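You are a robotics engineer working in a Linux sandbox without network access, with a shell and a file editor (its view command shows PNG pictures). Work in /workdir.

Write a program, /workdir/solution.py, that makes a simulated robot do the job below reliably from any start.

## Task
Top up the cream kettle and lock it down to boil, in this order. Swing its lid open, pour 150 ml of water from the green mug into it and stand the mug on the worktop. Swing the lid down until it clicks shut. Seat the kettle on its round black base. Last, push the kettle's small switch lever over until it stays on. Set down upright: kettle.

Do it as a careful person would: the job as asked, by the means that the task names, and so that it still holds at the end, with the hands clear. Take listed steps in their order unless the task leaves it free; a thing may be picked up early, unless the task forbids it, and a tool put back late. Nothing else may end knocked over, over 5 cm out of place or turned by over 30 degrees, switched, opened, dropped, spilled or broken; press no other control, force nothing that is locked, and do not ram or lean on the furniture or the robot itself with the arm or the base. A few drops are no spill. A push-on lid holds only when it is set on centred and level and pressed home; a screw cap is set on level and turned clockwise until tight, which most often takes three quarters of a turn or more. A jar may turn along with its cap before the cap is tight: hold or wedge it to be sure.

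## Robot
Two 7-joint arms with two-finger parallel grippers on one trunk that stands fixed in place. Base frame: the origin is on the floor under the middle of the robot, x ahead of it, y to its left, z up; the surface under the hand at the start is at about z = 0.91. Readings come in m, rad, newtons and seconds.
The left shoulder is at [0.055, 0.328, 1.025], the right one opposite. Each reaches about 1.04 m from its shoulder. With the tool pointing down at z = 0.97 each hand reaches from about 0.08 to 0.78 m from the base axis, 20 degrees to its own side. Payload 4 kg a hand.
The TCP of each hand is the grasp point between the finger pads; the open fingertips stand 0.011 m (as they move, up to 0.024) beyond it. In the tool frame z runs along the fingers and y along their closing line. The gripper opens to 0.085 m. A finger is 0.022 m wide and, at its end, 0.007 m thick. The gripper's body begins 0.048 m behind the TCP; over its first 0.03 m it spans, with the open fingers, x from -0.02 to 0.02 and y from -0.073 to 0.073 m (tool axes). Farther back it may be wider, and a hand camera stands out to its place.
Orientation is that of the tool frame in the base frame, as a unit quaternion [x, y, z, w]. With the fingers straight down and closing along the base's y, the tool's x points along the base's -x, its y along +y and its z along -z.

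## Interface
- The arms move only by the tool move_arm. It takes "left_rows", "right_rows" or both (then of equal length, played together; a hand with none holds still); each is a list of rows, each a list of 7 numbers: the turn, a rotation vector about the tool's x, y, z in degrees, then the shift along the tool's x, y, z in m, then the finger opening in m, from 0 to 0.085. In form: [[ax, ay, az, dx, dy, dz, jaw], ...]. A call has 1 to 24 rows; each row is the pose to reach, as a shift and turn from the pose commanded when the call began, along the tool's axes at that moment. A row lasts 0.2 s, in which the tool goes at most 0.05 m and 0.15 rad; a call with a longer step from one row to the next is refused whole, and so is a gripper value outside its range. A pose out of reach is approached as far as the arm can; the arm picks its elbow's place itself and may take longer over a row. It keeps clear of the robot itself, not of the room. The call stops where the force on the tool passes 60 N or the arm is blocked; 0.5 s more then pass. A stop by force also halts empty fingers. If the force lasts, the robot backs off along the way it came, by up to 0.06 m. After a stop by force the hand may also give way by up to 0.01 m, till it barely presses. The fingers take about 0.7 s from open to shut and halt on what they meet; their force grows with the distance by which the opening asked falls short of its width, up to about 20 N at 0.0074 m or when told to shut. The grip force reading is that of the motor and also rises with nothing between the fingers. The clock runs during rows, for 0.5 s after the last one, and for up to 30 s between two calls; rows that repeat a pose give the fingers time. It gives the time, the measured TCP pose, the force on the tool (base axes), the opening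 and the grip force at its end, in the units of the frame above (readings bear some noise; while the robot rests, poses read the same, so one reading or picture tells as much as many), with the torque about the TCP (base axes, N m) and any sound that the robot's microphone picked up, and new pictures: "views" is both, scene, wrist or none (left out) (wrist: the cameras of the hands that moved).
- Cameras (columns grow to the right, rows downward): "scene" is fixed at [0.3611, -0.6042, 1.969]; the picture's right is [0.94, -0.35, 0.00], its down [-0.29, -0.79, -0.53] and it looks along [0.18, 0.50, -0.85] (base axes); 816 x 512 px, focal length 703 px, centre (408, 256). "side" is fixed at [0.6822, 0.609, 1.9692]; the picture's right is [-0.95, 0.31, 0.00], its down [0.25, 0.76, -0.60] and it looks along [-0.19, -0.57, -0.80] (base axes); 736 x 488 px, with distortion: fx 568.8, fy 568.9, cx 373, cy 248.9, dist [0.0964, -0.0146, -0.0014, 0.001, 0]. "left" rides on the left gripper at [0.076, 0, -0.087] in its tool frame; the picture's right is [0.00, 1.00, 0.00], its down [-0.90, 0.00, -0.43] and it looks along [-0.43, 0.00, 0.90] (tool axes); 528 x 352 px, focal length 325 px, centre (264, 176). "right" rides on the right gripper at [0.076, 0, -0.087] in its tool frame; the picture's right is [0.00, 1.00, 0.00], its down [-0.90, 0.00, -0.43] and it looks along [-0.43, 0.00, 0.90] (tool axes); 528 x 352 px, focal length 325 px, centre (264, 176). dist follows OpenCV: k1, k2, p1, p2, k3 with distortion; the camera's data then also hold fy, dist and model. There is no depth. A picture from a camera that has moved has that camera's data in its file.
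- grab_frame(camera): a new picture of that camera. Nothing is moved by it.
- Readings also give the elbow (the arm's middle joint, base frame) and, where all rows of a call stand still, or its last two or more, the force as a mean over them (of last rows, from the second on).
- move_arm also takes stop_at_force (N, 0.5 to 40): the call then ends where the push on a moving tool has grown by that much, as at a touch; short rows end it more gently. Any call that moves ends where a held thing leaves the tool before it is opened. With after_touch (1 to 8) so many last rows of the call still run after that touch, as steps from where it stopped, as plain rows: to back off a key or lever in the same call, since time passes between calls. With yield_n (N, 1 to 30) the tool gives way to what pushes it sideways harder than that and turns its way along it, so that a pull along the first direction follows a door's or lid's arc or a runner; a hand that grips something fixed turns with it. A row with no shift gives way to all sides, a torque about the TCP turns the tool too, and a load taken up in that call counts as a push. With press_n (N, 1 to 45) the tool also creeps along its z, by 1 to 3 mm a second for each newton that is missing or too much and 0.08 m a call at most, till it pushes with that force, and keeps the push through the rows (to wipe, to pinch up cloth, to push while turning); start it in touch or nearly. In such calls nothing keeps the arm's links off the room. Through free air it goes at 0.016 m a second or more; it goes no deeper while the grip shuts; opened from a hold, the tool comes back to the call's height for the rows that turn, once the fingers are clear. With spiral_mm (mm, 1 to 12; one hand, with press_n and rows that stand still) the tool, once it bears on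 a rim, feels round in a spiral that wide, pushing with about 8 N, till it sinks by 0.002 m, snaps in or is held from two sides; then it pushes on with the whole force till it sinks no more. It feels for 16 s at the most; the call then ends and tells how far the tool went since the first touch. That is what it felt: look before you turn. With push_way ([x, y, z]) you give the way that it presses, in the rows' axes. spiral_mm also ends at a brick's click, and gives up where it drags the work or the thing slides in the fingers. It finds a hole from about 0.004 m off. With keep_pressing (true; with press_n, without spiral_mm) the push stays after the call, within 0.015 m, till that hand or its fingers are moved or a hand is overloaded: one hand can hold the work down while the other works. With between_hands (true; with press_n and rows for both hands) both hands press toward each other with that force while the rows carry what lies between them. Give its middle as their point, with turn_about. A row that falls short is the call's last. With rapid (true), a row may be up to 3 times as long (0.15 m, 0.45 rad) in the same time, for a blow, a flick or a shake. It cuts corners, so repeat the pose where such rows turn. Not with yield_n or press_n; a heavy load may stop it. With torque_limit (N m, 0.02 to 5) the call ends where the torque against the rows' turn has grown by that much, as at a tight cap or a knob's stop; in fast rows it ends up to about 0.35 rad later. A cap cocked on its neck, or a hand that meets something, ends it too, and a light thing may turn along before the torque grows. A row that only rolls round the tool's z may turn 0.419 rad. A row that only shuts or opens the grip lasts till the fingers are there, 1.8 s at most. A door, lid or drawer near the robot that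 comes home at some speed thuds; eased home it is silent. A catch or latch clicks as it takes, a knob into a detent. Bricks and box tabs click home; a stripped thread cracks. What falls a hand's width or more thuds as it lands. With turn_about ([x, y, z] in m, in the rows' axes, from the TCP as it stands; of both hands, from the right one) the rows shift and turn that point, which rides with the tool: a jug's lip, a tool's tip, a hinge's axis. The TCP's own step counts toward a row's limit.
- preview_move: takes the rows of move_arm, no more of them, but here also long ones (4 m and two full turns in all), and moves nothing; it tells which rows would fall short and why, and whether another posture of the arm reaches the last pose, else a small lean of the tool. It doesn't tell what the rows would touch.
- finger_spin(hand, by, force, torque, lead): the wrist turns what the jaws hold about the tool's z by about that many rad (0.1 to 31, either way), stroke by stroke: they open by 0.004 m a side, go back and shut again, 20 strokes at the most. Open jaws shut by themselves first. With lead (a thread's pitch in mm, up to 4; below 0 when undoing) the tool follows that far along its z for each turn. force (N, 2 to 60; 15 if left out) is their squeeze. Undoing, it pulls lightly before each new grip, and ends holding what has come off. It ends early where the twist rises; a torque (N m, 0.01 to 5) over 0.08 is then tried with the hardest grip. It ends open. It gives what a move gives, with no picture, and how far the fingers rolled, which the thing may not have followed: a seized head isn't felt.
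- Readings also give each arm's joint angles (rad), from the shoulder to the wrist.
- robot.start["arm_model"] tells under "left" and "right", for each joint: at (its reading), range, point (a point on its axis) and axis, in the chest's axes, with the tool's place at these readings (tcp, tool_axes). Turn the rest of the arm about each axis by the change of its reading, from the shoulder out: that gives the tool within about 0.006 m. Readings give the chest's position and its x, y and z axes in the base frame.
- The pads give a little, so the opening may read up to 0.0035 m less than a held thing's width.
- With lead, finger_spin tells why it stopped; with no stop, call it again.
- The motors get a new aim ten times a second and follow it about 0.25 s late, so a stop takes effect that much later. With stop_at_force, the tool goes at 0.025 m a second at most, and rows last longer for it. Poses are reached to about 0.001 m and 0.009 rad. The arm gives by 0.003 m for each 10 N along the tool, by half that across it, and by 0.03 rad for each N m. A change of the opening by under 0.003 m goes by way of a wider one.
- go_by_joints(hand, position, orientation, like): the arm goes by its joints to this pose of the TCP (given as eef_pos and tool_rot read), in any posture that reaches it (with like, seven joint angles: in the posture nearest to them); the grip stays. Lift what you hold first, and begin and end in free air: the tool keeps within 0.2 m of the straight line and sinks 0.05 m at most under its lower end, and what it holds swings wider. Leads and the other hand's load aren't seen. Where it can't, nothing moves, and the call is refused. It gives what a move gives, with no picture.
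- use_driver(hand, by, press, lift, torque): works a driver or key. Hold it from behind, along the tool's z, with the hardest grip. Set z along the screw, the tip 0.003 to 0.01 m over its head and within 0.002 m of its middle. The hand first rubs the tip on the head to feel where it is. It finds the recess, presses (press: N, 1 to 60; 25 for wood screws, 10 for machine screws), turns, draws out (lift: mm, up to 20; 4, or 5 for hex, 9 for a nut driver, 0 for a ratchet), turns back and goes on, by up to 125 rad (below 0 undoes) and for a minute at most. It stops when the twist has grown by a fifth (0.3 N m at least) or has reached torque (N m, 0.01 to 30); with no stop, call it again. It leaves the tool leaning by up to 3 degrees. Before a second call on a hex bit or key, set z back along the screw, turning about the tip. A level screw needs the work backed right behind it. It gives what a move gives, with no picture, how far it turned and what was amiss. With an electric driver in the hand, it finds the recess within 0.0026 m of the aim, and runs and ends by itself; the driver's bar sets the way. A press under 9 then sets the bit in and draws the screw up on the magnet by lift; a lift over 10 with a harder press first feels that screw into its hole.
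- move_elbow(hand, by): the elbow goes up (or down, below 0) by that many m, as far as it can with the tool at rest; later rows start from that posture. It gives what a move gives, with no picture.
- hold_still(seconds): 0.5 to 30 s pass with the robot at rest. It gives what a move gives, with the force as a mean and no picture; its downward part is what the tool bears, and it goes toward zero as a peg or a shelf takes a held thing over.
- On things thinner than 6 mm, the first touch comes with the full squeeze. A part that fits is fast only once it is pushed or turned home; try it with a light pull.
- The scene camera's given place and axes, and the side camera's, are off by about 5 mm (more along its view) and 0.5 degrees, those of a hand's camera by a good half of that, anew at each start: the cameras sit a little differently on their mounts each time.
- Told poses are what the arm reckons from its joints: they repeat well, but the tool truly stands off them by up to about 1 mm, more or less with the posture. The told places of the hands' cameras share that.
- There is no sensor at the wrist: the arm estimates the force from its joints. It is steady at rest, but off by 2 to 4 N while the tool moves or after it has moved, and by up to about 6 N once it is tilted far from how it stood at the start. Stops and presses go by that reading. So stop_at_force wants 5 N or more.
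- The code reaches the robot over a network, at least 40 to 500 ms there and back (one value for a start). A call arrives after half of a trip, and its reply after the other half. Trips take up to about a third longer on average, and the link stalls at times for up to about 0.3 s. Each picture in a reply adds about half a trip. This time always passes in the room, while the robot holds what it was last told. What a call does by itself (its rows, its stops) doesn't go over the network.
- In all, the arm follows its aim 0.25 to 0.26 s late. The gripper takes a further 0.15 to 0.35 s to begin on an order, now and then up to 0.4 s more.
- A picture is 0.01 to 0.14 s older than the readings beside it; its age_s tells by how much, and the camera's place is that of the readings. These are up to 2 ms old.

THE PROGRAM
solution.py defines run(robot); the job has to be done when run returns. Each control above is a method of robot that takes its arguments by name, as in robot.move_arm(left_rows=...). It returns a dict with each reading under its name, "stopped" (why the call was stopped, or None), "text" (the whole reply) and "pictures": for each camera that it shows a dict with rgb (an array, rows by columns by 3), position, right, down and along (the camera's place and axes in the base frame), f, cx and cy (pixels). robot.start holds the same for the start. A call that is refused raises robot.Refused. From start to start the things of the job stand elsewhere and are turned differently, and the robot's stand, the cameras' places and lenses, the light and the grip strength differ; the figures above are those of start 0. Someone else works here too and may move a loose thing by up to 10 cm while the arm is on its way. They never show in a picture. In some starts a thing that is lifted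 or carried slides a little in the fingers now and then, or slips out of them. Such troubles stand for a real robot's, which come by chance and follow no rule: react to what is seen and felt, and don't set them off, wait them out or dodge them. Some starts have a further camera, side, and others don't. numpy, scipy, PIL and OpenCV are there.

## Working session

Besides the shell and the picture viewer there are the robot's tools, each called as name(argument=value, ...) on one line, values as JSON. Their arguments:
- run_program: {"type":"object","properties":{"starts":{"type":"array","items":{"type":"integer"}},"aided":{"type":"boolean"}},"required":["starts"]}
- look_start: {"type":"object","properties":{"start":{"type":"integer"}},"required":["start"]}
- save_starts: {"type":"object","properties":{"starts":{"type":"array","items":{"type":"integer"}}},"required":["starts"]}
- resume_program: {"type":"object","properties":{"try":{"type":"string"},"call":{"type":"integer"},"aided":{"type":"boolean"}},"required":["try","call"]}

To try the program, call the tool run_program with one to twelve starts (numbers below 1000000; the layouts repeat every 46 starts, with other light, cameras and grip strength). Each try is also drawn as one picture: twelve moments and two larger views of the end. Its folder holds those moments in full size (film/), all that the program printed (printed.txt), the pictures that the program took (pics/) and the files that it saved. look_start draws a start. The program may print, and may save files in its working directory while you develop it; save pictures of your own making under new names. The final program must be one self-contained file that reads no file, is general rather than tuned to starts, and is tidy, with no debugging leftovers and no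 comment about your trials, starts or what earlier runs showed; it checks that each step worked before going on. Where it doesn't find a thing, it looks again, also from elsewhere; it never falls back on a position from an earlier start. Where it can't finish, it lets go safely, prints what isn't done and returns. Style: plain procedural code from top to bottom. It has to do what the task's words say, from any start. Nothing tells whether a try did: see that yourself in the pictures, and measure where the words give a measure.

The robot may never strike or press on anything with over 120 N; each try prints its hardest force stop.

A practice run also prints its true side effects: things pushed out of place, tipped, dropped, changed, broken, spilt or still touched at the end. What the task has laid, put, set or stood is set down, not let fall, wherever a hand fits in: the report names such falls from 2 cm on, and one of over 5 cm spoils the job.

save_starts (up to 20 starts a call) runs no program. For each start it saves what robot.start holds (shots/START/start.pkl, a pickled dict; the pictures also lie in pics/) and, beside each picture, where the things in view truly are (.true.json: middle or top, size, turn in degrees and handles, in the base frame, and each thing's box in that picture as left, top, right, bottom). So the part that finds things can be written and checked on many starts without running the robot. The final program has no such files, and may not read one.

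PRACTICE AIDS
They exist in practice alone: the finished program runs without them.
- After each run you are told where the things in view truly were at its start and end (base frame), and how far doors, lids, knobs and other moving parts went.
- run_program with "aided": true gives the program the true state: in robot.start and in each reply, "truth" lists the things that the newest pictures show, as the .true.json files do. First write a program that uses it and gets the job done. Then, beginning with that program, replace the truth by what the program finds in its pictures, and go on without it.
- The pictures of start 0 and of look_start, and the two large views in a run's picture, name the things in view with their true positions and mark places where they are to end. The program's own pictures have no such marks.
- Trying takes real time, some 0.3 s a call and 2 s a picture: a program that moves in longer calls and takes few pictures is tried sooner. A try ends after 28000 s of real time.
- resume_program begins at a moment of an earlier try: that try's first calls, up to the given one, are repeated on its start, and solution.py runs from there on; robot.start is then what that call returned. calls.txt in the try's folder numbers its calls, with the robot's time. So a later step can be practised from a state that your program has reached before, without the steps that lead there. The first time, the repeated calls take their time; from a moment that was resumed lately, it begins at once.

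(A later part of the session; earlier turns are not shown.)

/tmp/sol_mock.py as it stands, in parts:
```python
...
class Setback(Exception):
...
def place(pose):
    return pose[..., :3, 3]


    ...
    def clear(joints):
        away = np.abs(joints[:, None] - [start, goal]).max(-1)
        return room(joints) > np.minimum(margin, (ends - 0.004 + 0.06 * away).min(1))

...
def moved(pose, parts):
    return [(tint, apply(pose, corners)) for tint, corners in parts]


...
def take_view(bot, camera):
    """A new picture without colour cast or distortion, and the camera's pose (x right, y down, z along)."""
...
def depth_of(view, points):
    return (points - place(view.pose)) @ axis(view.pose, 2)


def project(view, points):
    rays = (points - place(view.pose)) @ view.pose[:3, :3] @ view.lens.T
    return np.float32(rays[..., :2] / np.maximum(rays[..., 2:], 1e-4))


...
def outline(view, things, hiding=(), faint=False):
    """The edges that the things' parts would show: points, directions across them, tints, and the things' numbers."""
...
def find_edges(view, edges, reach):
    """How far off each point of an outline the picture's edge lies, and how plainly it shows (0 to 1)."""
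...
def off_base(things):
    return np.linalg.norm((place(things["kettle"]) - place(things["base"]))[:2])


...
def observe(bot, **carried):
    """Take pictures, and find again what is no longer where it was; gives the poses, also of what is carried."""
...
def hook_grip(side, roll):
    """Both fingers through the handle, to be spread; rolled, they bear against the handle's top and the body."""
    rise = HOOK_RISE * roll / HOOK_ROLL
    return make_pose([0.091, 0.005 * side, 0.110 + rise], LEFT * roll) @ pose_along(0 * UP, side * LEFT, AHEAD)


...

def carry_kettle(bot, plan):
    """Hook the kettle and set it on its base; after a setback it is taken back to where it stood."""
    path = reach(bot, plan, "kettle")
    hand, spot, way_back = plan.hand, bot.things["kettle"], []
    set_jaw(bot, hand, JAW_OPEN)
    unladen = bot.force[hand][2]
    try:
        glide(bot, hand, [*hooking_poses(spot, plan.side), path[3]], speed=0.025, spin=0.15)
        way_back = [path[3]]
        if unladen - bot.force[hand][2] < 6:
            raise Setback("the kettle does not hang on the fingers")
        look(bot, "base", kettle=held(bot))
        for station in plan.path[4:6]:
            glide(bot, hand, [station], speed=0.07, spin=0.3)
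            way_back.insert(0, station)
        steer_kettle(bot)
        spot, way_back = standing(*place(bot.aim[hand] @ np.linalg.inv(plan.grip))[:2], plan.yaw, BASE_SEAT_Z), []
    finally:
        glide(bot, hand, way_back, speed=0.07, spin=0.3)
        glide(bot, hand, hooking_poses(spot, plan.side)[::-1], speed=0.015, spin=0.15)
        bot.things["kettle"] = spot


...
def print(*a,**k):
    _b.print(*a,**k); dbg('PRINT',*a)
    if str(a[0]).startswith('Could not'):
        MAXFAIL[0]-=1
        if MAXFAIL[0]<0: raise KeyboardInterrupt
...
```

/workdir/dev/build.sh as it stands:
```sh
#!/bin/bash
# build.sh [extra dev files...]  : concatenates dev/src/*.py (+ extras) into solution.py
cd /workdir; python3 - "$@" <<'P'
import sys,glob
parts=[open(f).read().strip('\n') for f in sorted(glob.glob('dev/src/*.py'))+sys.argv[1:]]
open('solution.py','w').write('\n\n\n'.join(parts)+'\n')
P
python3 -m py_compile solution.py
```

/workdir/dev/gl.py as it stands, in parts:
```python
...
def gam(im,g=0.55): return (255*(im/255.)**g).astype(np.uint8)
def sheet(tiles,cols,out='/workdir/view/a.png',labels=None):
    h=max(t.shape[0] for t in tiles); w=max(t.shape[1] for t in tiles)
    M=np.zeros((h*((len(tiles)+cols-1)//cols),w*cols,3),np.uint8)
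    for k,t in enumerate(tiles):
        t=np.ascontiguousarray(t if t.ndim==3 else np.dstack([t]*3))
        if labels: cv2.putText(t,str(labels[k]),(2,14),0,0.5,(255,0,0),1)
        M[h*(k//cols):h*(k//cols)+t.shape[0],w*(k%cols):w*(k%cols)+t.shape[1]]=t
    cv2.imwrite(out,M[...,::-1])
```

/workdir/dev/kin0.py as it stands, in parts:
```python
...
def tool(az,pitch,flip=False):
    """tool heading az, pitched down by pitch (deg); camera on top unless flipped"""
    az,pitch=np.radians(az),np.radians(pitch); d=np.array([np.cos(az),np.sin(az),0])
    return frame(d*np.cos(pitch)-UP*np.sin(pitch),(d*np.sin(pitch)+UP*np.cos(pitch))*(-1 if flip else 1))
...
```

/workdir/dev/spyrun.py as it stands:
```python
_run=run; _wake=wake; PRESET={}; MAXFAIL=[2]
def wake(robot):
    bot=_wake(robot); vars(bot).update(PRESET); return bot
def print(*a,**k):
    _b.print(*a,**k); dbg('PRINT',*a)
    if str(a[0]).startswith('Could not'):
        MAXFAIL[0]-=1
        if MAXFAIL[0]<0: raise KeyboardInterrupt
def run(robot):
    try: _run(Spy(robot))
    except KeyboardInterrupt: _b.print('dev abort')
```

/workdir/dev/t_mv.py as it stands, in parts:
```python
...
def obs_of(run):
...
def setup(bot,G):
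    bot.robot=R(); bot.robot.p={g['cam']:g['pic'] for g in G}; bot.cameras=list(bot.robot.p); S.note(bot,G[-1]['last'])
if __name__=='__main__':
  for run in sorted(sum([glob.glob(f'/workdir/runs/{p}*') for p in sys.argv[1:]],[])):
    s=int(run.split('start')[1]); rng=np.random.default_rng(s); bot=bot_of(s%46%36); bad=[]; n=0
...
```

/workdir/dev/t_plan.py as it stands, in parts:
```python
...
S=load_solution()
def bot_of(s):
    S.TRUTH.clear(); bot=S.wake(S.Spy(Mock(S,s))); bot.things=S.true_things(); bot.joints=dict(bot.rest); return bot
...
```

run_program(starts=[618653,741519,25345,744232,433824,476286,581489,266214,901245,53976,259012,355567])

```text
start 618653: the program ran to its end; ended at 433 s after 203 calls; force stops 0; side effects: none; picture: runs/051_start618653/film.png
truly, at the start (base frame, m): kettle lid middle [0.521, -0.213, 1.109], turned to -0.0 degrees (shut 0.0, open 82.0); mug middle [0.457, 0.238, 0.957], turned 72.0 degrees; kettle middle [0.547, -0.225, 1.008], turned -25.0 degrees; left kitchen unit worktop top [0.638, -0.047, 0.91], turned -90.0 degrees; kettle base top [0.806, 0.247, 0.927], turned -95.0 degrees; kettle switch middle [0.528, -0.323, 0.932], turned to -0.0 degrees (shut 0.0, open 14.0); microwave power dial middle [0.46, 0.477, 1.044], turned to 180.0 degrees (shut 0.0, open 180.0); microwave timer dial middle [0.46, 0.477, 0.947], turned to 0.0 degrees (shut 0.0, open 300.0); microwave door middle [0.488, 0.706, 0.991], turned to 0.0 degrees (shut 0.0, open 100.0)
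truly, at the end (base frame, m): kettle lid middle [0.81, 0.244, 1.125], turned to -0.0 degrees (shut 0.0, open 82.0); mug middle [0.456, 0.241, 0.957], turned 74.0 degrees; kettle middle [0.814, 0.216, 1.024], turned -80.0 degrees; left kitchen unit worktop top [0.638, -0.047, 0.91], turned -90.0 degrees; kettle base top [0.811, 0.243, 0.927], turned -70.0 degrees; kettle switch middle [0.724, 0.177, 0.938], turned to 14.0 degrees (shut 0.0, open 14.0); microwave power dial middle [0.46, 0.477, 1.044], turned to 180.0 degrees (shut 0.0, open 180.0); microwave timer dial middle [0.46, 0.477, 0.947], turned to 0.0 degrees (shut 0.0, open 300.0); microwave door middle [0.488, 0.706, 0.991], turned to 0.0 degrees (shut 0.0, open 100.0)
truly, parts that move: kettle lid turns from 0 (shut) to 82 (open) degrees: -0 at the start, -0 to 82 on the way, -0 at the end; kettle switch turns from 0 (shut) to 14 (open) degrees: -0 at the start, -0 to 14 on the way, 14 at the end; microwave power dial turns from 0 (shut) to 180 (open) degrees: 180 at the start, 180 to 180 on the way, 180 at the end; microwave timer dial turns from 0 (shut) to 300 (open) degrees: 0 at the start, 0 to 0 on the way, 0 at the end; microwave door turns from 0 (shut) to 100 (open) degrees: 0 at the start, 0 to 0 on the way, 0 at the end
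no side
Done, with 147 ml poured.

start 741519: the program ran to its end; ended at 396 s after 229 calls; force stops 0; side effects: none; picture: runs/051_start741519/film.png
truly, at the start (base frame, m): kettle lid middle [0.521, -0.213, 1.109], turned to -0.0 degrees (shut 0.0, open 82.0); mug middle [0.457, 0.238, 0.957], turned 72.0 degrees; kettle middle [0.547, -0.225, 1.008], turned -25.0 degrees; left kitchen unit worktop top [0.638, -0.047, 0.91], turned -90.0 degrees; kettle base top [0.806, 0.247, 0.927], turned -95.0 degrees; kettle switch middle [0.528, -0.323, 0.932], turned to -0.0 degrees (shut 0.0, open 14.0); microwave power dial middle [0.46, 0.477, 1.044], turned to 180.0 degrees (shut 0.0, open 180.0); microwave timer dial middle [0.46, 0.477, 0.947], turned to 0.0 degrees (shut 0.0, open 300.0); microwave door middle [0.488, 0.706, 0.991], turned to 0.0 degrees (shut 0.0, open 100.0)
truly, at the end (base frame, m): kettle lid middle [0.814, 0.245, 1.125], turned to -0.0 degrees (shut 0.0, open 82.0); mug middle [0.456, 0.239, 0.957], turned 72.0 degrees; kettle middle [0.818, 0.217, 1.024], turned -81.0 degrees; left kitchen unit worktop top [0.638, -0.047, 0.91], turned -90.0 degrees; kettle switch middle [0.727, 0.178, 0.939], turned to 14.0 degrees (shut 0.0, open 14.0); microwave power dial middle [0.46, 0.477, 1.044], turned to 180.0 degrees (shut 0.0, open 180.0); microwave timer dial middle [0.46, 0.477, 0.947], turned to 0.0 degrees (shut 0.0, open 300.0); microwave door middle [0.488, 0.706, 0.991], turned to 0.0 degrees (shut 0.0, open 100.0)
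truly, parts that move: kettle lid turns from 0 (shut) to 82 (open) degrees: -0 at the start, -0 to 82 on the way, -0 at the end; kettle switch turns from 0 (shut) to 14 (open) degrees: -0 at the start, -0 to 14 on the way, 14 at the end; microwave power dial turns from 0 (shut) to 180 (open) degrees: 180 at the start, 180 to 180 on the way, 180 at the end; microwave timer dial turns from 0 (shut) to 300 (open) degrees: 0 at the start, 0 to 0 on the way, 0 at the end; microwave door turns from 0 (shut) to 100 (open) degrees: 0 at the start, 0 to 0 on the way, 0 at the end
Done, with 148 ml poured.

start 25345: the program ran to its end; ended at 414 s after 231 calls; force stops 0; side effects: none; picture: runs/051_start25345/film.png
truly, at the start (base frame, m): kettle lid middle [0.521, -0.213, 1.109], turned to -0.0 degrees (shut 0.0, open 82.0); mug middle [0.457, 0.238, 0.957], turned 72.0 degrees; kettle middle [0.547, -0.225, 1.008], turned -25.0 degrees; left kitchen unit worktop top [0.638, -0.047, 0.91], turned -90.0 degrees; kettle base top [0.806, 0.247, 0.927], turned -95.0 degrees; kettle switch middle [0.528, -0.323, 0.932], turned to -0.0 degrees (shut 0.0, open 14.0); microwave power dial middle [0.46, 0.477, 1.044], turned to 180.0 degrees (shut 0.0, open 180.0); microwave timer dial middle [0.46, 0.477, 0.947], turned to 0.0 degrees (shut 0.0, open 300.0); microwave door middle [0.488, 0.706, 0.991], turned to 0.0 degrees (shut 0.0, open 100.0)
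truly, at the end (base frame, m): kettle lid middle [0.808, 0.244, 1.125], turned to -0.0 degrees (shut 0.0, open 82.0); mug middle [0.457, 0.239, 0.957], turned 72.0 degrees; kettle middle [0.812, 0.217, 1.024], turned -82.0 degrees; left kitchen unit worktop top [0.638, -0.047, 0.91], turned -90.0 degrees; kettle switch middle [0.721, 0.18, 0.939], turned to 14.0 degrees (shut 0.0, open 14.0); microwave power dial middle [0.46, 0.477, 1.044], turned to 180.0 degrees (shut 0.0, open 180.0); microwave timer dial middle [0.46, 0.477, 0.947], turned to 0.0 degrees (shut 0.0, open 300.0); microwave door middle [0.488, 0.706, 0.991], turned to 0.0 degrees (shut 0.0, open 100.0)
truly, parts that move: kettle lid turns from 0 (shut) to 82 (open) degrees: -0 at the start, -0 to 82 on the way, -0 at the end; kettle switch turns from 0 (shut) to 14 (open) degrees: -0 at the start, -0 to 14 on the way, 14 at the end; microwave power dial turns from 0 (shut) to 180 (open) degrees: 180 at the start, 180 to 180 on the way, 180 at the end; microwave timer dial turns from 0 (shut) to 300 (open) degrees: 0 at the start, 0 to 0 on the way, 0 at the end; microwave door turns from 0 (shut) to 100 (open) degrees: 0 at the start, 0 to 0 on the way, 0 at the end
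Done, with 150 ml poured.

start 744232: the program ran to its end; ended at 435 s after 205 calls; force stops 0; side effects: none; picture: runs/051_start744232/film.png
truly, at the start (base frame, m): kettle lid middle [0.819, -0.249, 1.109], turned to -0.0 degrees (shut 0.0, open 82.0); mug middle [0.458, -0.02, 0.957], turned 37.0 degrees; kettle middle [0.816, -0.277, 1.008], turned -96.0 degrees; left kitchen unit worktop top [0.588, -0.097, 0.91], turned -90.0 degrees; kettle base top [0.758, 0.194, 0.927], turned -98.0 degrees; kettle switch middle [0.717, -0.291, 0.932], turned to -0.0 degrees (shut 0.0, open 14.0); microwave power dial middle [0.41, 0.427, 1.044], turned to 180.0 degrees (shut 0.0, open 180.0); microwave timer dial middle [0.41, 0.427, 0.947], turned to 0.0 degrees (shut 0.0, open 300.0); microwave door middle [0.438, 0.656, 0.991], turned to 0.0 degrees (shut 0.0, open 100.0)
truly, at the end (base frame, m): kettle lid middle [0.769, 0.191, 1.128], turned to -0.0 degrees (shut 0.0, open 82.0); mug middle [0.543, 0.193, 0.957], turned 45.0 degrees; kettle middle [0.767, 0.162, 1.028], turned -82.0 degrees; left kitchen unit worktop top [0.588, -0.097, 0.91], turned -90.0 degrees; kettle base top [0.761, 0.19, 0.927], turned -95.0 degrees; kettle switch middle [0.671, 0.124, 0.948], turned to 14.0 degrees (shut 0.0, open 14.0); microwave power dial middle [0.41, 0.427, 1.044], turned to 180.0 degrees (shut 0.0, open 180.0); microwave timer dial middle [0.41, 0.427, 0.947], turned to 0.0 degrees (shut 0.0, open 300.0); microwave door middle [0.438, 0.656, 0.991], turned to 0.0 degrees (shut 0.0, open 100.0)
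truly, parts that move: kettle lid turns from 0 (shut) to 82 (open) degrees: -0 at the start, -0 to 82 on the way, -0 at the end; kettle switch turns from 0 (shut) to 14 (open) degrees: -0 at the start, -0 to 14 on the way, 14 at the end; microwave power dial turns from 0 (shut) to 180 (open) degrees: 180 at the start, 180 to 180 on the way, 180 at the end; microwave timer dial turns from 0 (shut) to 300 (open) degrees: 0 at the start, 0 to 0 on the way, 0 at the end; microwave door turns from 0 (shut) to 100 (open) degrees: 0 at the start, 0 to 0 on the way, 0 at the end; tap spout turns from 0 (shut) to 60 (open) degrees: 0 at the start, 0 to 0 on the way, 0 at the end
no side
Done, with 142 ml poured.

start 433824: the program ran to its end; ended at 338 s after 179 calls; force stops 0; side effects: none; picture: runs/051_start433824/film.png
truly, at the start (base frame, m): kettle lid middle [0.819, -0.249, 1.109], turned to -0.0 degrees (shut 0.0, open 82.0); mug middle [0.458, -0.02, 0.957], turned 37.0 degrees; kettle middle [0.816, -0.277, 1.008], turned -96.0 degrees; left kitchen unit worktop top [0.588, -0.097, 0.91], turned -90.0 degrees; kettle base top [0.758, 0.194, 0.927], turned -98.0 degrees; kettle switch middle [0.717, -0.291, 0.932], turned to -0.0 degrees (shut 0.0, open 14.0); microwave power dial middle [0.41, 0.427, 1.044], turned to 180.0 degrees (shut 0.0, open 180.0); microwave timer dial middle [0.41, 0.427, 0.947], turned to 0.0 degrees (shut 0.0, open 300.0); microwave door middle [0.438, 0.656, 0.991], turned to 0.0 degrees (shut 0.0, open 100.0)
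truly, at the end (base frame, m): kettle lid middle [0.777, 0.19, 1.128], turned to -0.0 degrees (shut 0.0, open 82.0); mug middle [0.457, -0.018, 0.957], turned 43.0 degrees; kettle middle [0.76, 0.163, 1.029], turned -111.0 degrees; left kitchen unit worktop top [0.588, -0.097, 0.91], turned -90.0 degrees; kettle base top [0.762, 0.187, 0.927], turned -93.0 degrees; kettle switch middle [0.658, 0.175, 0.949], turned to 14.0 degrees (shut 0.0, open 14.0); microwave power dial middle [0.41, 0.427, 1.044], turned to 180.0 degrees (shut 0.0, open 180.0); microwave timer dial middle [0.41, 0.427, 0.947], turned to 0.0 degrees (shut 0.0, open 300.0); microwave door middle [0.438, 0.656, 0.991], turned to 0.0 degrees (shut 0.0, open 100.0)
truly, parts that move: kettle lid turns from 0 (shut) to 82 (open) degrees: -0 at the start, -0 to 82 on the way, -0 at the end; kettle switch turns from 0 (shut) to 14 (open) degrees: -0 at the start, -0 to 14 on the way, 14 at the end; microwave power dial turns from 0 (shut) to 180 (open) degrees: 180 at the start, 180 to 180 on the way, 180 at the end; microwave timer dial turns from 0 (shut) to 300 (open) degrees: 0 at the start, 0 to 0 on the way, 0 at the end; microwave door turns from 0 (shut) to 100 (open) degrees: 0 at the start, 0 to 0 on the way, 0 at the end; tap spout turns from 0 (shut) to 60 (open) degrees: 0 at the start, 0 to 0 on the way, 0 at the end
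no side
Done, with 153 ml poured.

start 476286: the program ran to its end; ended at 489 s after 221 calls; force stops 0; side effects: none; picture: runs/051_start476286/film.png
truly, at the start (base frame, m): kettle lid middle [0.77, -0.38, 1.109], turned to -0.0 degrees (shut 0.0, open 82.0); mug middle [0.524, 0.213, 0.957], turned 46.0 degrees; kettle middle [0.786, -0.356, 1.008], turned 58.0 degrees; left kitchen unit worktop top [0.638, -0.097, 0.91], turned -90.0 degrees; kettle base top [0.772, 0.141, 0.927], turned -132.0 degrees; kettle switch middle [0.88, -0.387, 0.932], turned to -0.0 degrees (shut 0.0, open 14.0); microwave power dial middle [0.46, 0.427, 1.044], turned to 180.0 degrees (shut 0.0, open 180.0); microwave timer dial middle [0.46, 0.427, 0.947], turned to 0.0 degrees (shut 0.0, open 300.0); microwave door middle [0.488, 0.656, 0.991], turned to 0.0 degrees (shut 0.0, open 100.0)
truly, at the end (base frame, m): kettle lid middle [0.756, 0.125, 1.131], turned to -0.0 degrees (shut 0.0, open 82.0); mug middle [0.525, 0.213, 0.957], turned 46.0 degrees; kettle middle [0.767, 0.103, 1.029], turned -82.0 degrees; left kitchen unit worktop top [0.638, -0.097, 0.91], turned -90.0 degrees; kettle base top [0.773, 0.14, 0.927], turned -131.0 degrees; kettle switch middle [0.682, 0.074, 0.935], turned to 14.0 degrees (shut 0.0, open 14.0); microwave power dial middle [0.46, 0.427, 1.044], turned to 180.0 degrees (shut 0.0, open 180.0); microwave timer dial middle [0.46, 0.427, 0.947], turned to 0.0 degrees (shut 0.0, open 300.0); microwave door middle [0.488, 0.656, 0.991], turned to 0.0 degrees (shut 0.0, open 100.0)
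truly, parts that move: kettle lid turns from 0 (shut) to 82 (open) degrees: -0 at the start, -0 to 82 on the way, -0 at the end; kettle switch turns from 0 (shut) to 14 (open) degrees: -0 at the start, -0 to 14 on the way, 14 at the end; microwave power dial turns from 0 (shut) to 180 (open) degrees: 180 at the start, 180 to 180 on the way, 180 at the end; microwave timer dial turns from 0 (shut) to 300 (open) degrees: 0 at the start, 0 to 0 on the way, 0 at the end; microwave door turns from 0 (shut) to 100 (open) degrees: 0 at the start, 0 to 0 on the way, 0 at the end
no side
Done, with 151 ml poured.

start 581489: the program ran to its end; ended at 582 s after 267 calls; force stops 0; side effects: none; picture: runs/051_start581489/film.png
truly, at the start (base frame, m): kettle lid middle [0.493, -0.143, 1.109], turned to -0.0 degrees (shut 0.0, open 82.0); mug middle [0.489, 0.111, 0.957], turned 154.0 degrees; kettle middle [0.494, -0.171, 1.008], turned -86.0 degrees; left kitchen unit worktop top [0.688, -0.047, 0.91], turned -90.0 degrees; kettle base top [0.856, 0.246, 0.927], turned -178.0 degrees; kettle switch middle [0.4, -0.202, 0.932], turned to -0.0 degrees (shut 0.0, open 14.0); microwave power dial middle [0.51, 0.477, 1.044], turned to 180.0 degrees (shut 0.0, open 180.0); microwave timer dial middle [0.51, 0.477, 0.947], turned to 0.0 degrees (shut 0.0, open 300.0); microwave door middle [0.538, 0.706, 0.991], turned to 0.0 degrees (shut 0.0, open 100.0)
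truly, at the end (base frame, m): kettle lid middle [0.854, 0.235, 1.129], turned to -0.0 degrees (shut 0.0, open 82.0); mug middle [0.548, 0.239, 0.957], turned 36.0 degrees; kettle middle [0.863, 0.21, 1.027], turned -80.0 degrees; left kitchen unit worktop top [0.688, -0.047, 0.91], turned -90.0 degrees; kettle switch middle [0.778, 0.172, 0.937], turned to 14.0 degrees (shut 0.0, open 14.0); microwave power dial middle [0.51, 0.477, 1.044], turned to 180.0 degrees (shut 0.0, open 180.0); microwave timer dial middle [0.51, 0.477, 0.947], turned to 0.0 degrees (shut 0.0, open 300.0)
truly, parts that move: kettle lid turns from 0 (shut) to 82 (open) degrees: -0 at the start, -0 to 82 on the way, -0 at the end; kettle switch turns from 0 (shut) to 14 (open) degrees: -0 at the start, -0 to 14 on the way, 14 at the end; microwave power dial turns from 0 (shut) to 180 (open) degrees: 180 at the start, 180 to 180 on the way, 180 at the end; microwave timer dial turns from 0 (shut) to 300 (open) degrees: 0 at the start, 0 to 0 on the way, 0 at the end; microwave door turns from 0 (shut) to 100 (open) degrees: 0 at the start, 0 to 0 on the way, 0 at the end
Done, with 154 ml poured.

start 266214: the program ran to its end; ended at 435 s after 208 calls; force stops 0; side effects: none; picture: runs/051_start266214/film.png
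truly, at the start (base frame, m): kettle lid middle [0.529, -0.137, 1.109], turned to -0.0 degrees (shut 0.0, open 82.0); mug middle [0.562, 0.077, 0.957], turned 37.0 degrees; kettle middle [0.534, -0.165, 1.008], turned -79.0 degrees; left kitchen unit worktop top [0.688, -0.047, 0.91], turned -90.0 degrees; kettle base top [0.903, 0.153, 0.927], turned -111.0 degrees; kettle switch middle [0.444, -0.207, 0.932], turned to -0.0 degrees (shut 0.0, open 14.0); microwave power dial middle [0.51, 0.477, 1.044], turned to 180.0 degrees (shut 0.0, open 180.0); microwave timer dial middle [0.51, 0.477, 0.947], turned to 0.0 degrees (shut 0.0, open 300.0); microwave door middle [0.538, 0.706, 0.991], turned to 0.0 degrees (shut 0.0, open 100.0)
truly, at the end (base frame, m): kettle lid middle [0.885, 0.139, 1.129], turned to -0.0 degrees (shut 0.0, open 82.0); mug middle [0.568, 0.239, 0.957], turned 36.0 degrees; kettle middle [0.883, 0.116, 1.027], turned -107.0 degrees; left kitchen unit worktop top [0.688, -0.047, 0.91], turned -90.0 degrees; kettle base top [0.903, 0.153, 0.927], turned -111.0 degrees; kettle switch middle [0.791, 0.125, 0.936], turned to 14.0 degrees (shut 0.0, open 14.0); microwave power dial middle [0.51, 0.477, 1.044], turned to 180.0 degrees (shut 0.0, open 180.0); microwave timer dial middle [0.51, 0.477, 0.947], turned to 0.0 degrees (shut 0.0, open 300.0)
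truly, parts that move: kettle lid turns from 0 (shut) to 82 (open) degrees: -0 at the start, -0 to 82 on the way, -0 at the end; kettle switch turns from 0 (shut) to 14 (open) degrees: -0 at the start, -0 to 14 on the way, 14 at the end; microwave power dial turns from 0 (shut) to 180 (open) degrees: 180 at the start, 180 to 180 on the way, 180 at the end; microwave timer dial turns from 0 (shut) to 300 (open) degrees: 0 at the start, 0 to 0 on the way, 0 at the end; microwave door turns from 0 (shut) to 100 (open) degrees: 0 at the start, 0 to 0 on the way, 0 at the end
no side
Done, with 150 ml poured.

start 901245: the program ran to its end; ended at 408 s after 236 calls; force stops 0; side effects: none; picture: runs/051_start901245/film.png
truly, at the start (base frame, m): kettle lid middle [0.623, -0.276, 1.109], turned to -0.0 degrees (shut 0.0, open 82.0); mug middle [0.447, 0.22, 0.957], turned 132.0 degrees; kettle middle [0.613, -0.302, 1.008], turned -111.0 degrees; left kitchen unit worktop top [0.588, -0.097, 0.91], turned -90.0 degrees; kettle base top [0.642, 0.0, 0.927], turned -64.0 degrees; kettle switch middle [0.514, -0.29, 0.932], turned to -0.0 degrees (shut 0.0, open 14.0); microwave power dial middle [0.41, 0.427, 1.044], turned to 180.0 degrees (shut 0.0, open 180.0); microwave timer dial middle [0.41, 0.427, 0.947], turned to 0.0 degrees (shut 0.0, open 300.0); microwave door middle [0.438, 0.656, 0.991], turned to 0.0 degrees (shut 0.0, open 100.0)
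truly, at the end (base frame, m): kettle lid middle [0.647, -0.026, 1.131], turned to -0.0 degrees (shut 0.0, open 82.0); mug middle [0.544, 0.191, 0.957], turned 35.0 degrees; kettle middle [0.639, -0.042, 1.028], turned -102.0 degrees; left kitchen unit worktop top [0.588, -0.097, 0.91], turned -90.0 degrees; kettle switch middle [0.539, -0.035, 0.944], turned to 14.0 degrees (shut 0.0, open 14.0); microwave power dial middle [0.41, 0.427, 1.044], turned to 180.0 degrees (shut 0.0, open 180.0); microwave timer dial middle [0.41, 0.427, 0.947], turned to 0.0 degrees (shut 0.0, open 300.0); microwave door middle [0.438, 0.656, 0.991], turned to 0.0 degrees (shut 0.0, open 100.0)
truly, parts that move: kettle lid turns from 0 (shut) to 82 (open) degrees: -0 at the start, -0 to 82 on the way, -0 at the end; kettle switch turns from 0 (shut) to 14 (open) degrees: -0 at the start, -0 to 14 on the way, 14 at the end; microwave power dial turns from 0 (shut) to 180 (open) degrees: 180 at the start, 180 to 180 on the way, 180 at the end; microwave timer dial turns from 0 (shut) to 300 (open) degrees: 0 at the start, 0 to 0 on the way, 0 at the end; microwave door turns from 0 (shut) to 100 (open) degrees: 0 at the start, 0 to 0 on the way, 0 at the end; tap spout turns from 0 (shut) to 60 (open) degrees: 0 at the start, 0 to 0 on the way, 0 at the end
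Done, with 149 ml poured.

start 53976: the program ran to its end; ended at 476 s after 258 calls; force stops 0; side effects: none; picture: runs/051_start53976/film.png
truly, at the start (base frame, m): kettle lid middle [0.804, -0.245, 1.109], turned to -0.0 degrees (shut 0.0, open 82.0); mug middle [0.539, 0.032, 0.957], turned 79.0 degrees; kettle middle [0.776, -0.24, 1.008], turned 171.0 degrees; left kitchen unit worktop top [0.588, -0.047, 0.91], turned -90.0 degrees; kettle base top [0.808, 0.084, 0.927], turned 2.0 degrees; kettle switch middle [0.768, -0.141, 0.932], turned to -0.0 degrees (shut 0.0, open 14.0); microwave power dial middle [0.41, 0.477, 1.044], turned to 180.0 degrees (shut 0.0, open 180.0); microwave timer dial middle [0.41, 0.477, 0.947], turned to 0.0 degrees (shut 0.0, open 300.0); microwave door middle [0.438, 0.706, 0.991], turned to 0.0 degrees (shut 0.0, open 100.0)
truly, at the end (base frame, m): kettle lid middle [0.795, 0.093, 1.131], turned to -0.0 degrees (shut 0.0, open 82.0); mug middle [0.653, 0.252, 0.957], turned 76.0 degrees; kettle middle [0.788, 0.061, 1.032], turned -117.0 degrees; left kitchen unit worktop top [0.588, -0.047, 0.91], turned -90.0 degrees; kettle switch middle [0.697, 0.076, 0.94], turned to 14.0 degrees (shut 0.0, open 14.0); microwave power dial middle [0.41, 0.477, 1.044], turned to 180.0 degrees (shut 0.0, open 180.0); microwave timer dial middle [0.41, 0.477, 0.947], turned to 0.0 degrees (shut 0.0, open 300.0); microwave door middle [0.438, 0.706, 0.991], turned to 0.0 degrees (shut 0.0, open 100.0)
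truly, parts that move: kettle lid turns from 0 (shut) to 82 (open) degrees: -0 at the start, -0 to 82 on the way, -0 at the end; kettle switch turns from 0 (shut) to 14 (open) degrees: -0 at the start, -0 to 14 on the way, 14 at the end; microwave power dial turns from 0 (shut) to 180 (open) degrees: 180 at the start, 180 to 180 on the way, 180 at the end; microwave timer dial turns from 0 (shut) to 300 (open) degrees: 0 at the start, 0 to 0 on the way, 0 at the end; microwave door turns from 0 (shut) to 100 (open) degrees: 0 at the start, 0 to 0 on the way, 0 at the end
Done, with 150 ml poured.

start 259012: the program ran to its end; ended at 522 s after 246 calls; force stops 0; side effects: none; picture: runs/051_start259012/film.png
truly, at the start (base frame, m): kettle lid middle [0.452, -0.277, 1.109], turned to -0.0 degrees (shut 0.0, open 82.0); mug middle [0.564, 0.108, 0.957], turned 106.0 degrees; kettle middle [0.434, -0.256, 1.008], turned 132.0 degrees; left kitchen unit worktop top [0.638, -0.047, 0.91], turned -90.0 degrees; kettle base top [0.78, 0.102, 0.927], turned -100.0 degrees; kettle switch middle [0.489, -0.173, 0.932], turned to -0.0 degrees (shut 0.0, open 14.0); microwave power dial middle [0.46, 0.477, 1.044], turned to 180.0 degrees (shut 0.0, open 180.0); microwave timer dial middle [0.46, 0.477, 0.947], turned to 0.0 degrees (shut 0.0, open 300.0); microwave door middle [0.488, 0.706, 0.991], turned to 0.0 degrees (shut 0.0, open 100.0)
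truly, at the end (base frame, m): kettle lid middle [0.773, 0.09, 1.129], turned to -0.0 degrees (shut 0.0, open 82.0); mug middle [0.544, 0.191, 0.957], turned 37.0 degrees; kettle middle [0.772, 0.068, 1.027], turned -101.0 degrees; left kitchen unit worktop top [0.638, -0.047, 0.91], turned -90.0 degrees; kettle base top [0.78, 0.102, 0.927], turned -100.0 degrees; kettle switch middle [0.678, 0.067, 0.937], turned to 14.0 degrees (shut 0.0, open 14.0); microwave power dial middle [0.46, 0.477, 1.044], turned to 180.0 degrees (shut 0.0, open 180.0); microwave timer dial middle [0.46, 0.477, 0.947], turned to 0.0 degrees (shut 0.0, open 300.0); microwave door middle [0.488, 0.706, 0.991], turned to 0.0 degrees (shut 0.0, open 100.0)
truly, parts that move: kettle lid turns from 0 (shut) to 82 (open) degrees: -0 at the start, -0 to 82 on the way, -0 at the end; kettle switch turns from 0 (shut) to 14 (open) degrees: -0 at the start, -0 to 14 on the way, 14 at the end; microwave power dial turns from 0 (shut) to 180 (open) degrees: 180 at the start, 180 to 180 on the way, 180 at the end; microwave timer dial turns from 0 (shut) to 300 (open) degrees: 0 at the start, 0 to 0 on the way, 0 at the end; microwave door turns from 0 (shut) to 100 (open) degrees: 0 at the start, 0 to 0 on the way, 0 at the end
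no side
Done, with 151 ml poured.

start 355567: the program ran to its end; ended at 921 s after 440 calls; force stops 0; side effects: kettle is still touched; picture: runs/051_start355567/film.png
truly, at the start (base frame, m): kettle lid middle [0.486, -0.177, 1.109], turned to -0.0 degrees (shut 0.0, open 82.0); mug middle [0.574, 0.303, 0.957], turned 132.0 degrees; kettle middle [0.512, -0.188, 1.008], turned -22.0 degrees; left kitchen unit worktop top [0.638, 0.003, 0.91], turned -90.0 degrees; kettle base top [0.799, 0.271, 0.927], turned -162.0 degrees; kettle switch middle [0.498, -0.286, 0.932], turned to -0.0 degrees (shut 0.0, open 14.0); microwave power dial middle [0.46, 0.527, 1.044], turned to 180.0 degrees (shut 0.0, open 180.0); microwave timer dial middle [0.46, 0.527, 0.947], turned to 0.0 degrees (shut 0.0, open 300.0)
truly, at the end (base frame, m): kettle lid middle [0.696, -0.11, 1.109], turned to -0.0 degrees (shut 0.0, open 82.0); mug middle [0.544, 0.197, 0.957], turned 45.0 degrees; kettle middle [0.678, -0.131, 1.008], turned -128.0 degrees; left kitchen unit worktop top [0.638, 0.003, 0.91], turned -90.0 degrees; kettle base top [0.8, 0.269, 0.927], turned -163.0 degrees; kettle switch middle [0.587, -0.091, 0.932], turned to 0.0 degrees (shut 0.0, open 14.0); pepper mill middle [0.848, -0.01, 1.0], turned 90.0 degrees; kettle base plug middle [0.938, 0.08, 1.08], turned -91.0 degrees; plug middle [0.872, -0.48, 0.926], turned -90.0 degrees; kettle base cord middle [0.848, 0.209, 0.967]
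truly, parts that move: kettle lid turns from 0 (shut) to 82 (open) degrees: -0 at the start, -0 to 82 on the way, -0 at the end; kettle switch turns from 0 (shut) to 14 (open) degrees: -0 at the start, -0 to -0 on the way, 0 at the end; microwave power dial turns from 0 (shut) to 180 (open) degrees: 180 at the start, 180 to 180 on the way, 180 at the end; microwave timer dial turns from 0 (shut) to 300 (open) degrees: 0 at the start, 0 to 0 on the way, 0 at the end; microwave door turns from 0 (shut) to 100 (open) degrees: 0 at the start, 0 to 0 on the way, 0 at the end
Could not seat the kettle: the base is no longer in sight
Could not seat the kettle: the base is no longer in sight
Could not seat the kettle: the base is no longer in sight
Could not seat the kettle: the base is no longer in sight
Could not seat the kettle: the base is no longer in sight
dev abort
```

```bash
cd /workdir/dev; cp solution_v9.py ../solution.py; grep -E "SEE|BEGIN|PRINT|land_k" ../runs/051_start355567/log.txt | sed -e 's/ F \[.*//; s/kit [^|]*| //; s/mil [^|]*| //; s/mug [^|l]*//' | awk '/BEGIN carry/{n++} n==1' | cut -c1-150 | head -14; grep -c MISSING ../runs/051*/log.txt | cut -d: -f2 | tr '\n' ' '
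cat > t_low.py <<'EOF'
# replay the low looks of the landing: counts of the base's outline, and offsets
from t_mv import *
from PIL import Image
_fit=S.fit; LOG=[]
def fit(views,poses,parts,*a,**k):
    r=_fit(views,poses,parts,*a,**k); LOG.append((r,parts,a[1] if len(a)>1 else ())); return r
S.fit=fit
def lows(run):
    s=int(run.split('start')[1]); bot=bot_of(s%46); prev=None
    for i,(G,T,lid,(act,k),seated) in enumerate(obs_of(run)):
        setup(bot,G)
        if not i: [S.take_view(bot,c) for c in bot.cameras]
        if act=='carry_kettle' and k==4:
            hand=min(S.HANDS,key=lambda h:S.place(bot.tool[h])[2]); side=max((-1,1),key=lambda sd:(bot.tool[hand]@np.linalg.inv(S.hook_grip(sd,S.HOOK_ROLL)))[2,2])
            bot.lid=0.0; yield bot,prev,bot.tool[hand]@np.linalg.inv(S.hook_grip(side,S.HOOK_ROLL)),hand
        prev=T
def draw(r,parts,hiding,P,out):
    ims=[]
    for v in r[1]:
        e=S.outline(v,[S.moved(p,d) for p,d in zip(r[0],parts)],hiding); o,pl=S.find_edges(v,e,0.003)
        u=S.project(v,P); h=v.lens[0,0]*0.13/max(S.depth_of(v,P),0.1); z=160/h
        im=cv2.warpAffine(np.uint8(255*(np.clip(v.rgb,0,255)/255)**0.6),np.array([[z,0,160-z*u[0]],[0,z,160-z*u[1]]]),(320,320),flags=cv2.INTER_CUBIC)
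        for q,g,w in zip(S.project(v,e.points),pl,e.owners):
            if len(parts[w])==1: cv2.circle(im,tuple(np.int32(160+z*(q-u)).tolist()),1,(0,255,0) if g>0.5 else (255,0,0),-1)
        ims.append(im)
    Image.fromarray(np.hstack(ims)).save(out)
import cv2
if __name__=='__main__':
  for run in sorted(sum([glob.glob(f'/workdir/runs/{p}*') for p in sys.argv[1:]],[])):
    for bot,T,K,hand in lows(run):
        bot.things=dict(T); LOG.clear(); seen=S.observe(bot,kettle=K); r,parts,hid=LOG[0]; j=[len(p) for p in parts].index(1)
        print(run[-12:],len(bot.cameras),hand,r[2][j].round(),((S.place(r[0][j])-S.place(T['base']))[:2]*1000).round(),'off',round(S.off_base(seen)*1000,1) if {'base','kettle'}<=seen.keys() else list(seen))
        if '355567' in run: draw(r,parts,hid,S.place(T['base']),'/workdir/view/a.png')
        break
EOF
cat mock.py | head -20; ./build.sh dev/dbg.py dev/spyrun.py; cp ../solution.py /tmp/sol_mock.py; cp solution_v9.py ../solution.py; SOL=/tmp/sol_mock.py python3 t_low.py 051
```

```text
BEGIN carry_kettle left 3.5
    SEE ket 0.680,-0.087 y-127 | bas 0.801,0.273 | lid 0 None MISSING mill 1.8s
    SEE ket 0.680,-0.087 y-127 | bas 0.802,0.272 | lid 0 None MISSING mill 1.8s
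    SEE ket 0.684,-0.091 y-128 | bas 0.797,0.264 | lid 0 None MISSING mill 1.6s
    SEE ket 0.806,0.274 y-61 | bas 0.800,0.272 | lid 0 None MISSING mill 1.7s
  #219 468.0 (1549) mo land_kettle<land_kettle l [0.845, 0.1962, 1.0654]
  #220 470.3 (1558) mo land_kettle<land_kettle l [0.8446, 0.1932, 1.0524]
    SEE ket 0.800,0.270 y-61 | | mil 0.851,-0.006 lid 0 None MISSING base 1.9s
PRINT Could not seat the kettle: the base is no longer in sight
    SEE ket 0.683,-0.089 y-127 | | bas 0.800,0.274 lid 0 None 2.1s
0 0 0 21 0 0 0 0 0 0 0 0 import sys,pickle,json,os,importlib.util,numpy as np
from scipy.spatial.transform import Rotation
sys.path.insert(0,'/workdir/dev')
def load_solution(path=os.environ.get('SOL','/workdir/solution.py')):
    os.makedirs('/tmp/mock',exist_ok=True); os.chdir('/tmp/mock')
    sp=importlib.util.spec_from_file_location('sol',path); m=importlib.util.module_from_spec(sp); sp.loader.exec_module(m); return m
def start_of(s):
    d=pickle.load(open(f'/workdir/shots/{s}/start.pkl','rb')); d['truth']=[]
    for c in['left','right','side','scene']: d['truth']+=json.load(open(f'/workdir/shots/{s}/pics/000_{c}.true.json'))['things']
    return d
class Mock:
    class Refused(Exception): pass
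    def __init__(s,S,start):
        s.S=S; s.start=start_of(start); s.arm={h:S.read_arm(s.start,h) for h in S.HANDS}
        s.q={h:np.array(s.start[h+'_joint angles']) for h in S.HANDS}; s.w={h:0.085 for h in S.HANDS}; s.t=0
    def reply(s,text=''):
        r=dict(stopped=None,text=text,t=round(s.t,1),pictures={})
        for h in s.S.HANDS:
            T=s.S.forward(s.arm[h],s.q[h])[0][0]
            r.update({h+'_eef_pos':T[:3,3].round(4).tolist(),h+'_tool_rot':Rotation.from_matrix(T[:3,:3]).as_quat().tolist(),h+'_joint angles':s.q[h].tolist(),h+'_gripper_width':s.w[h],h+'_ft_force':[0,0,0],h+'_wrist_torque':[0,0,0],h+'_finger_force':0})
1_start25345 4 left [105.   5.] [ 1. -8.] off 8.4
_start259012 3 left [144.  10.] [-2. -0.] off 4.6
_start266214 3 left [138.   7.] [-1. -0.] off 1.1
_start355567 4 left [15. 23.] [1. 1.] off ['kettle', 'mill', 'mug']
_start433824 3 left [93. 11.] [ 2. -5.] off 5.2
_start476286 3 left [108.   3.] [-1. -2.] off 4.7
1_start53976 4 left [185.  18.] [-0. -0.] off 1.5
_start581489 4 left [190.   8.] [ 3. -5.] off 4.0
_start618653 3 left [95.  1.] [ 3. -3.] off 4.1
_start741519 4 left [147.  13.] [ 7. -5.] off 5.1
_start744232 3 left [69. 15.] [ 4. -3.] off 3.5
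_start901245 4 right [267.  13.] [8. 2.] off 5.0
```

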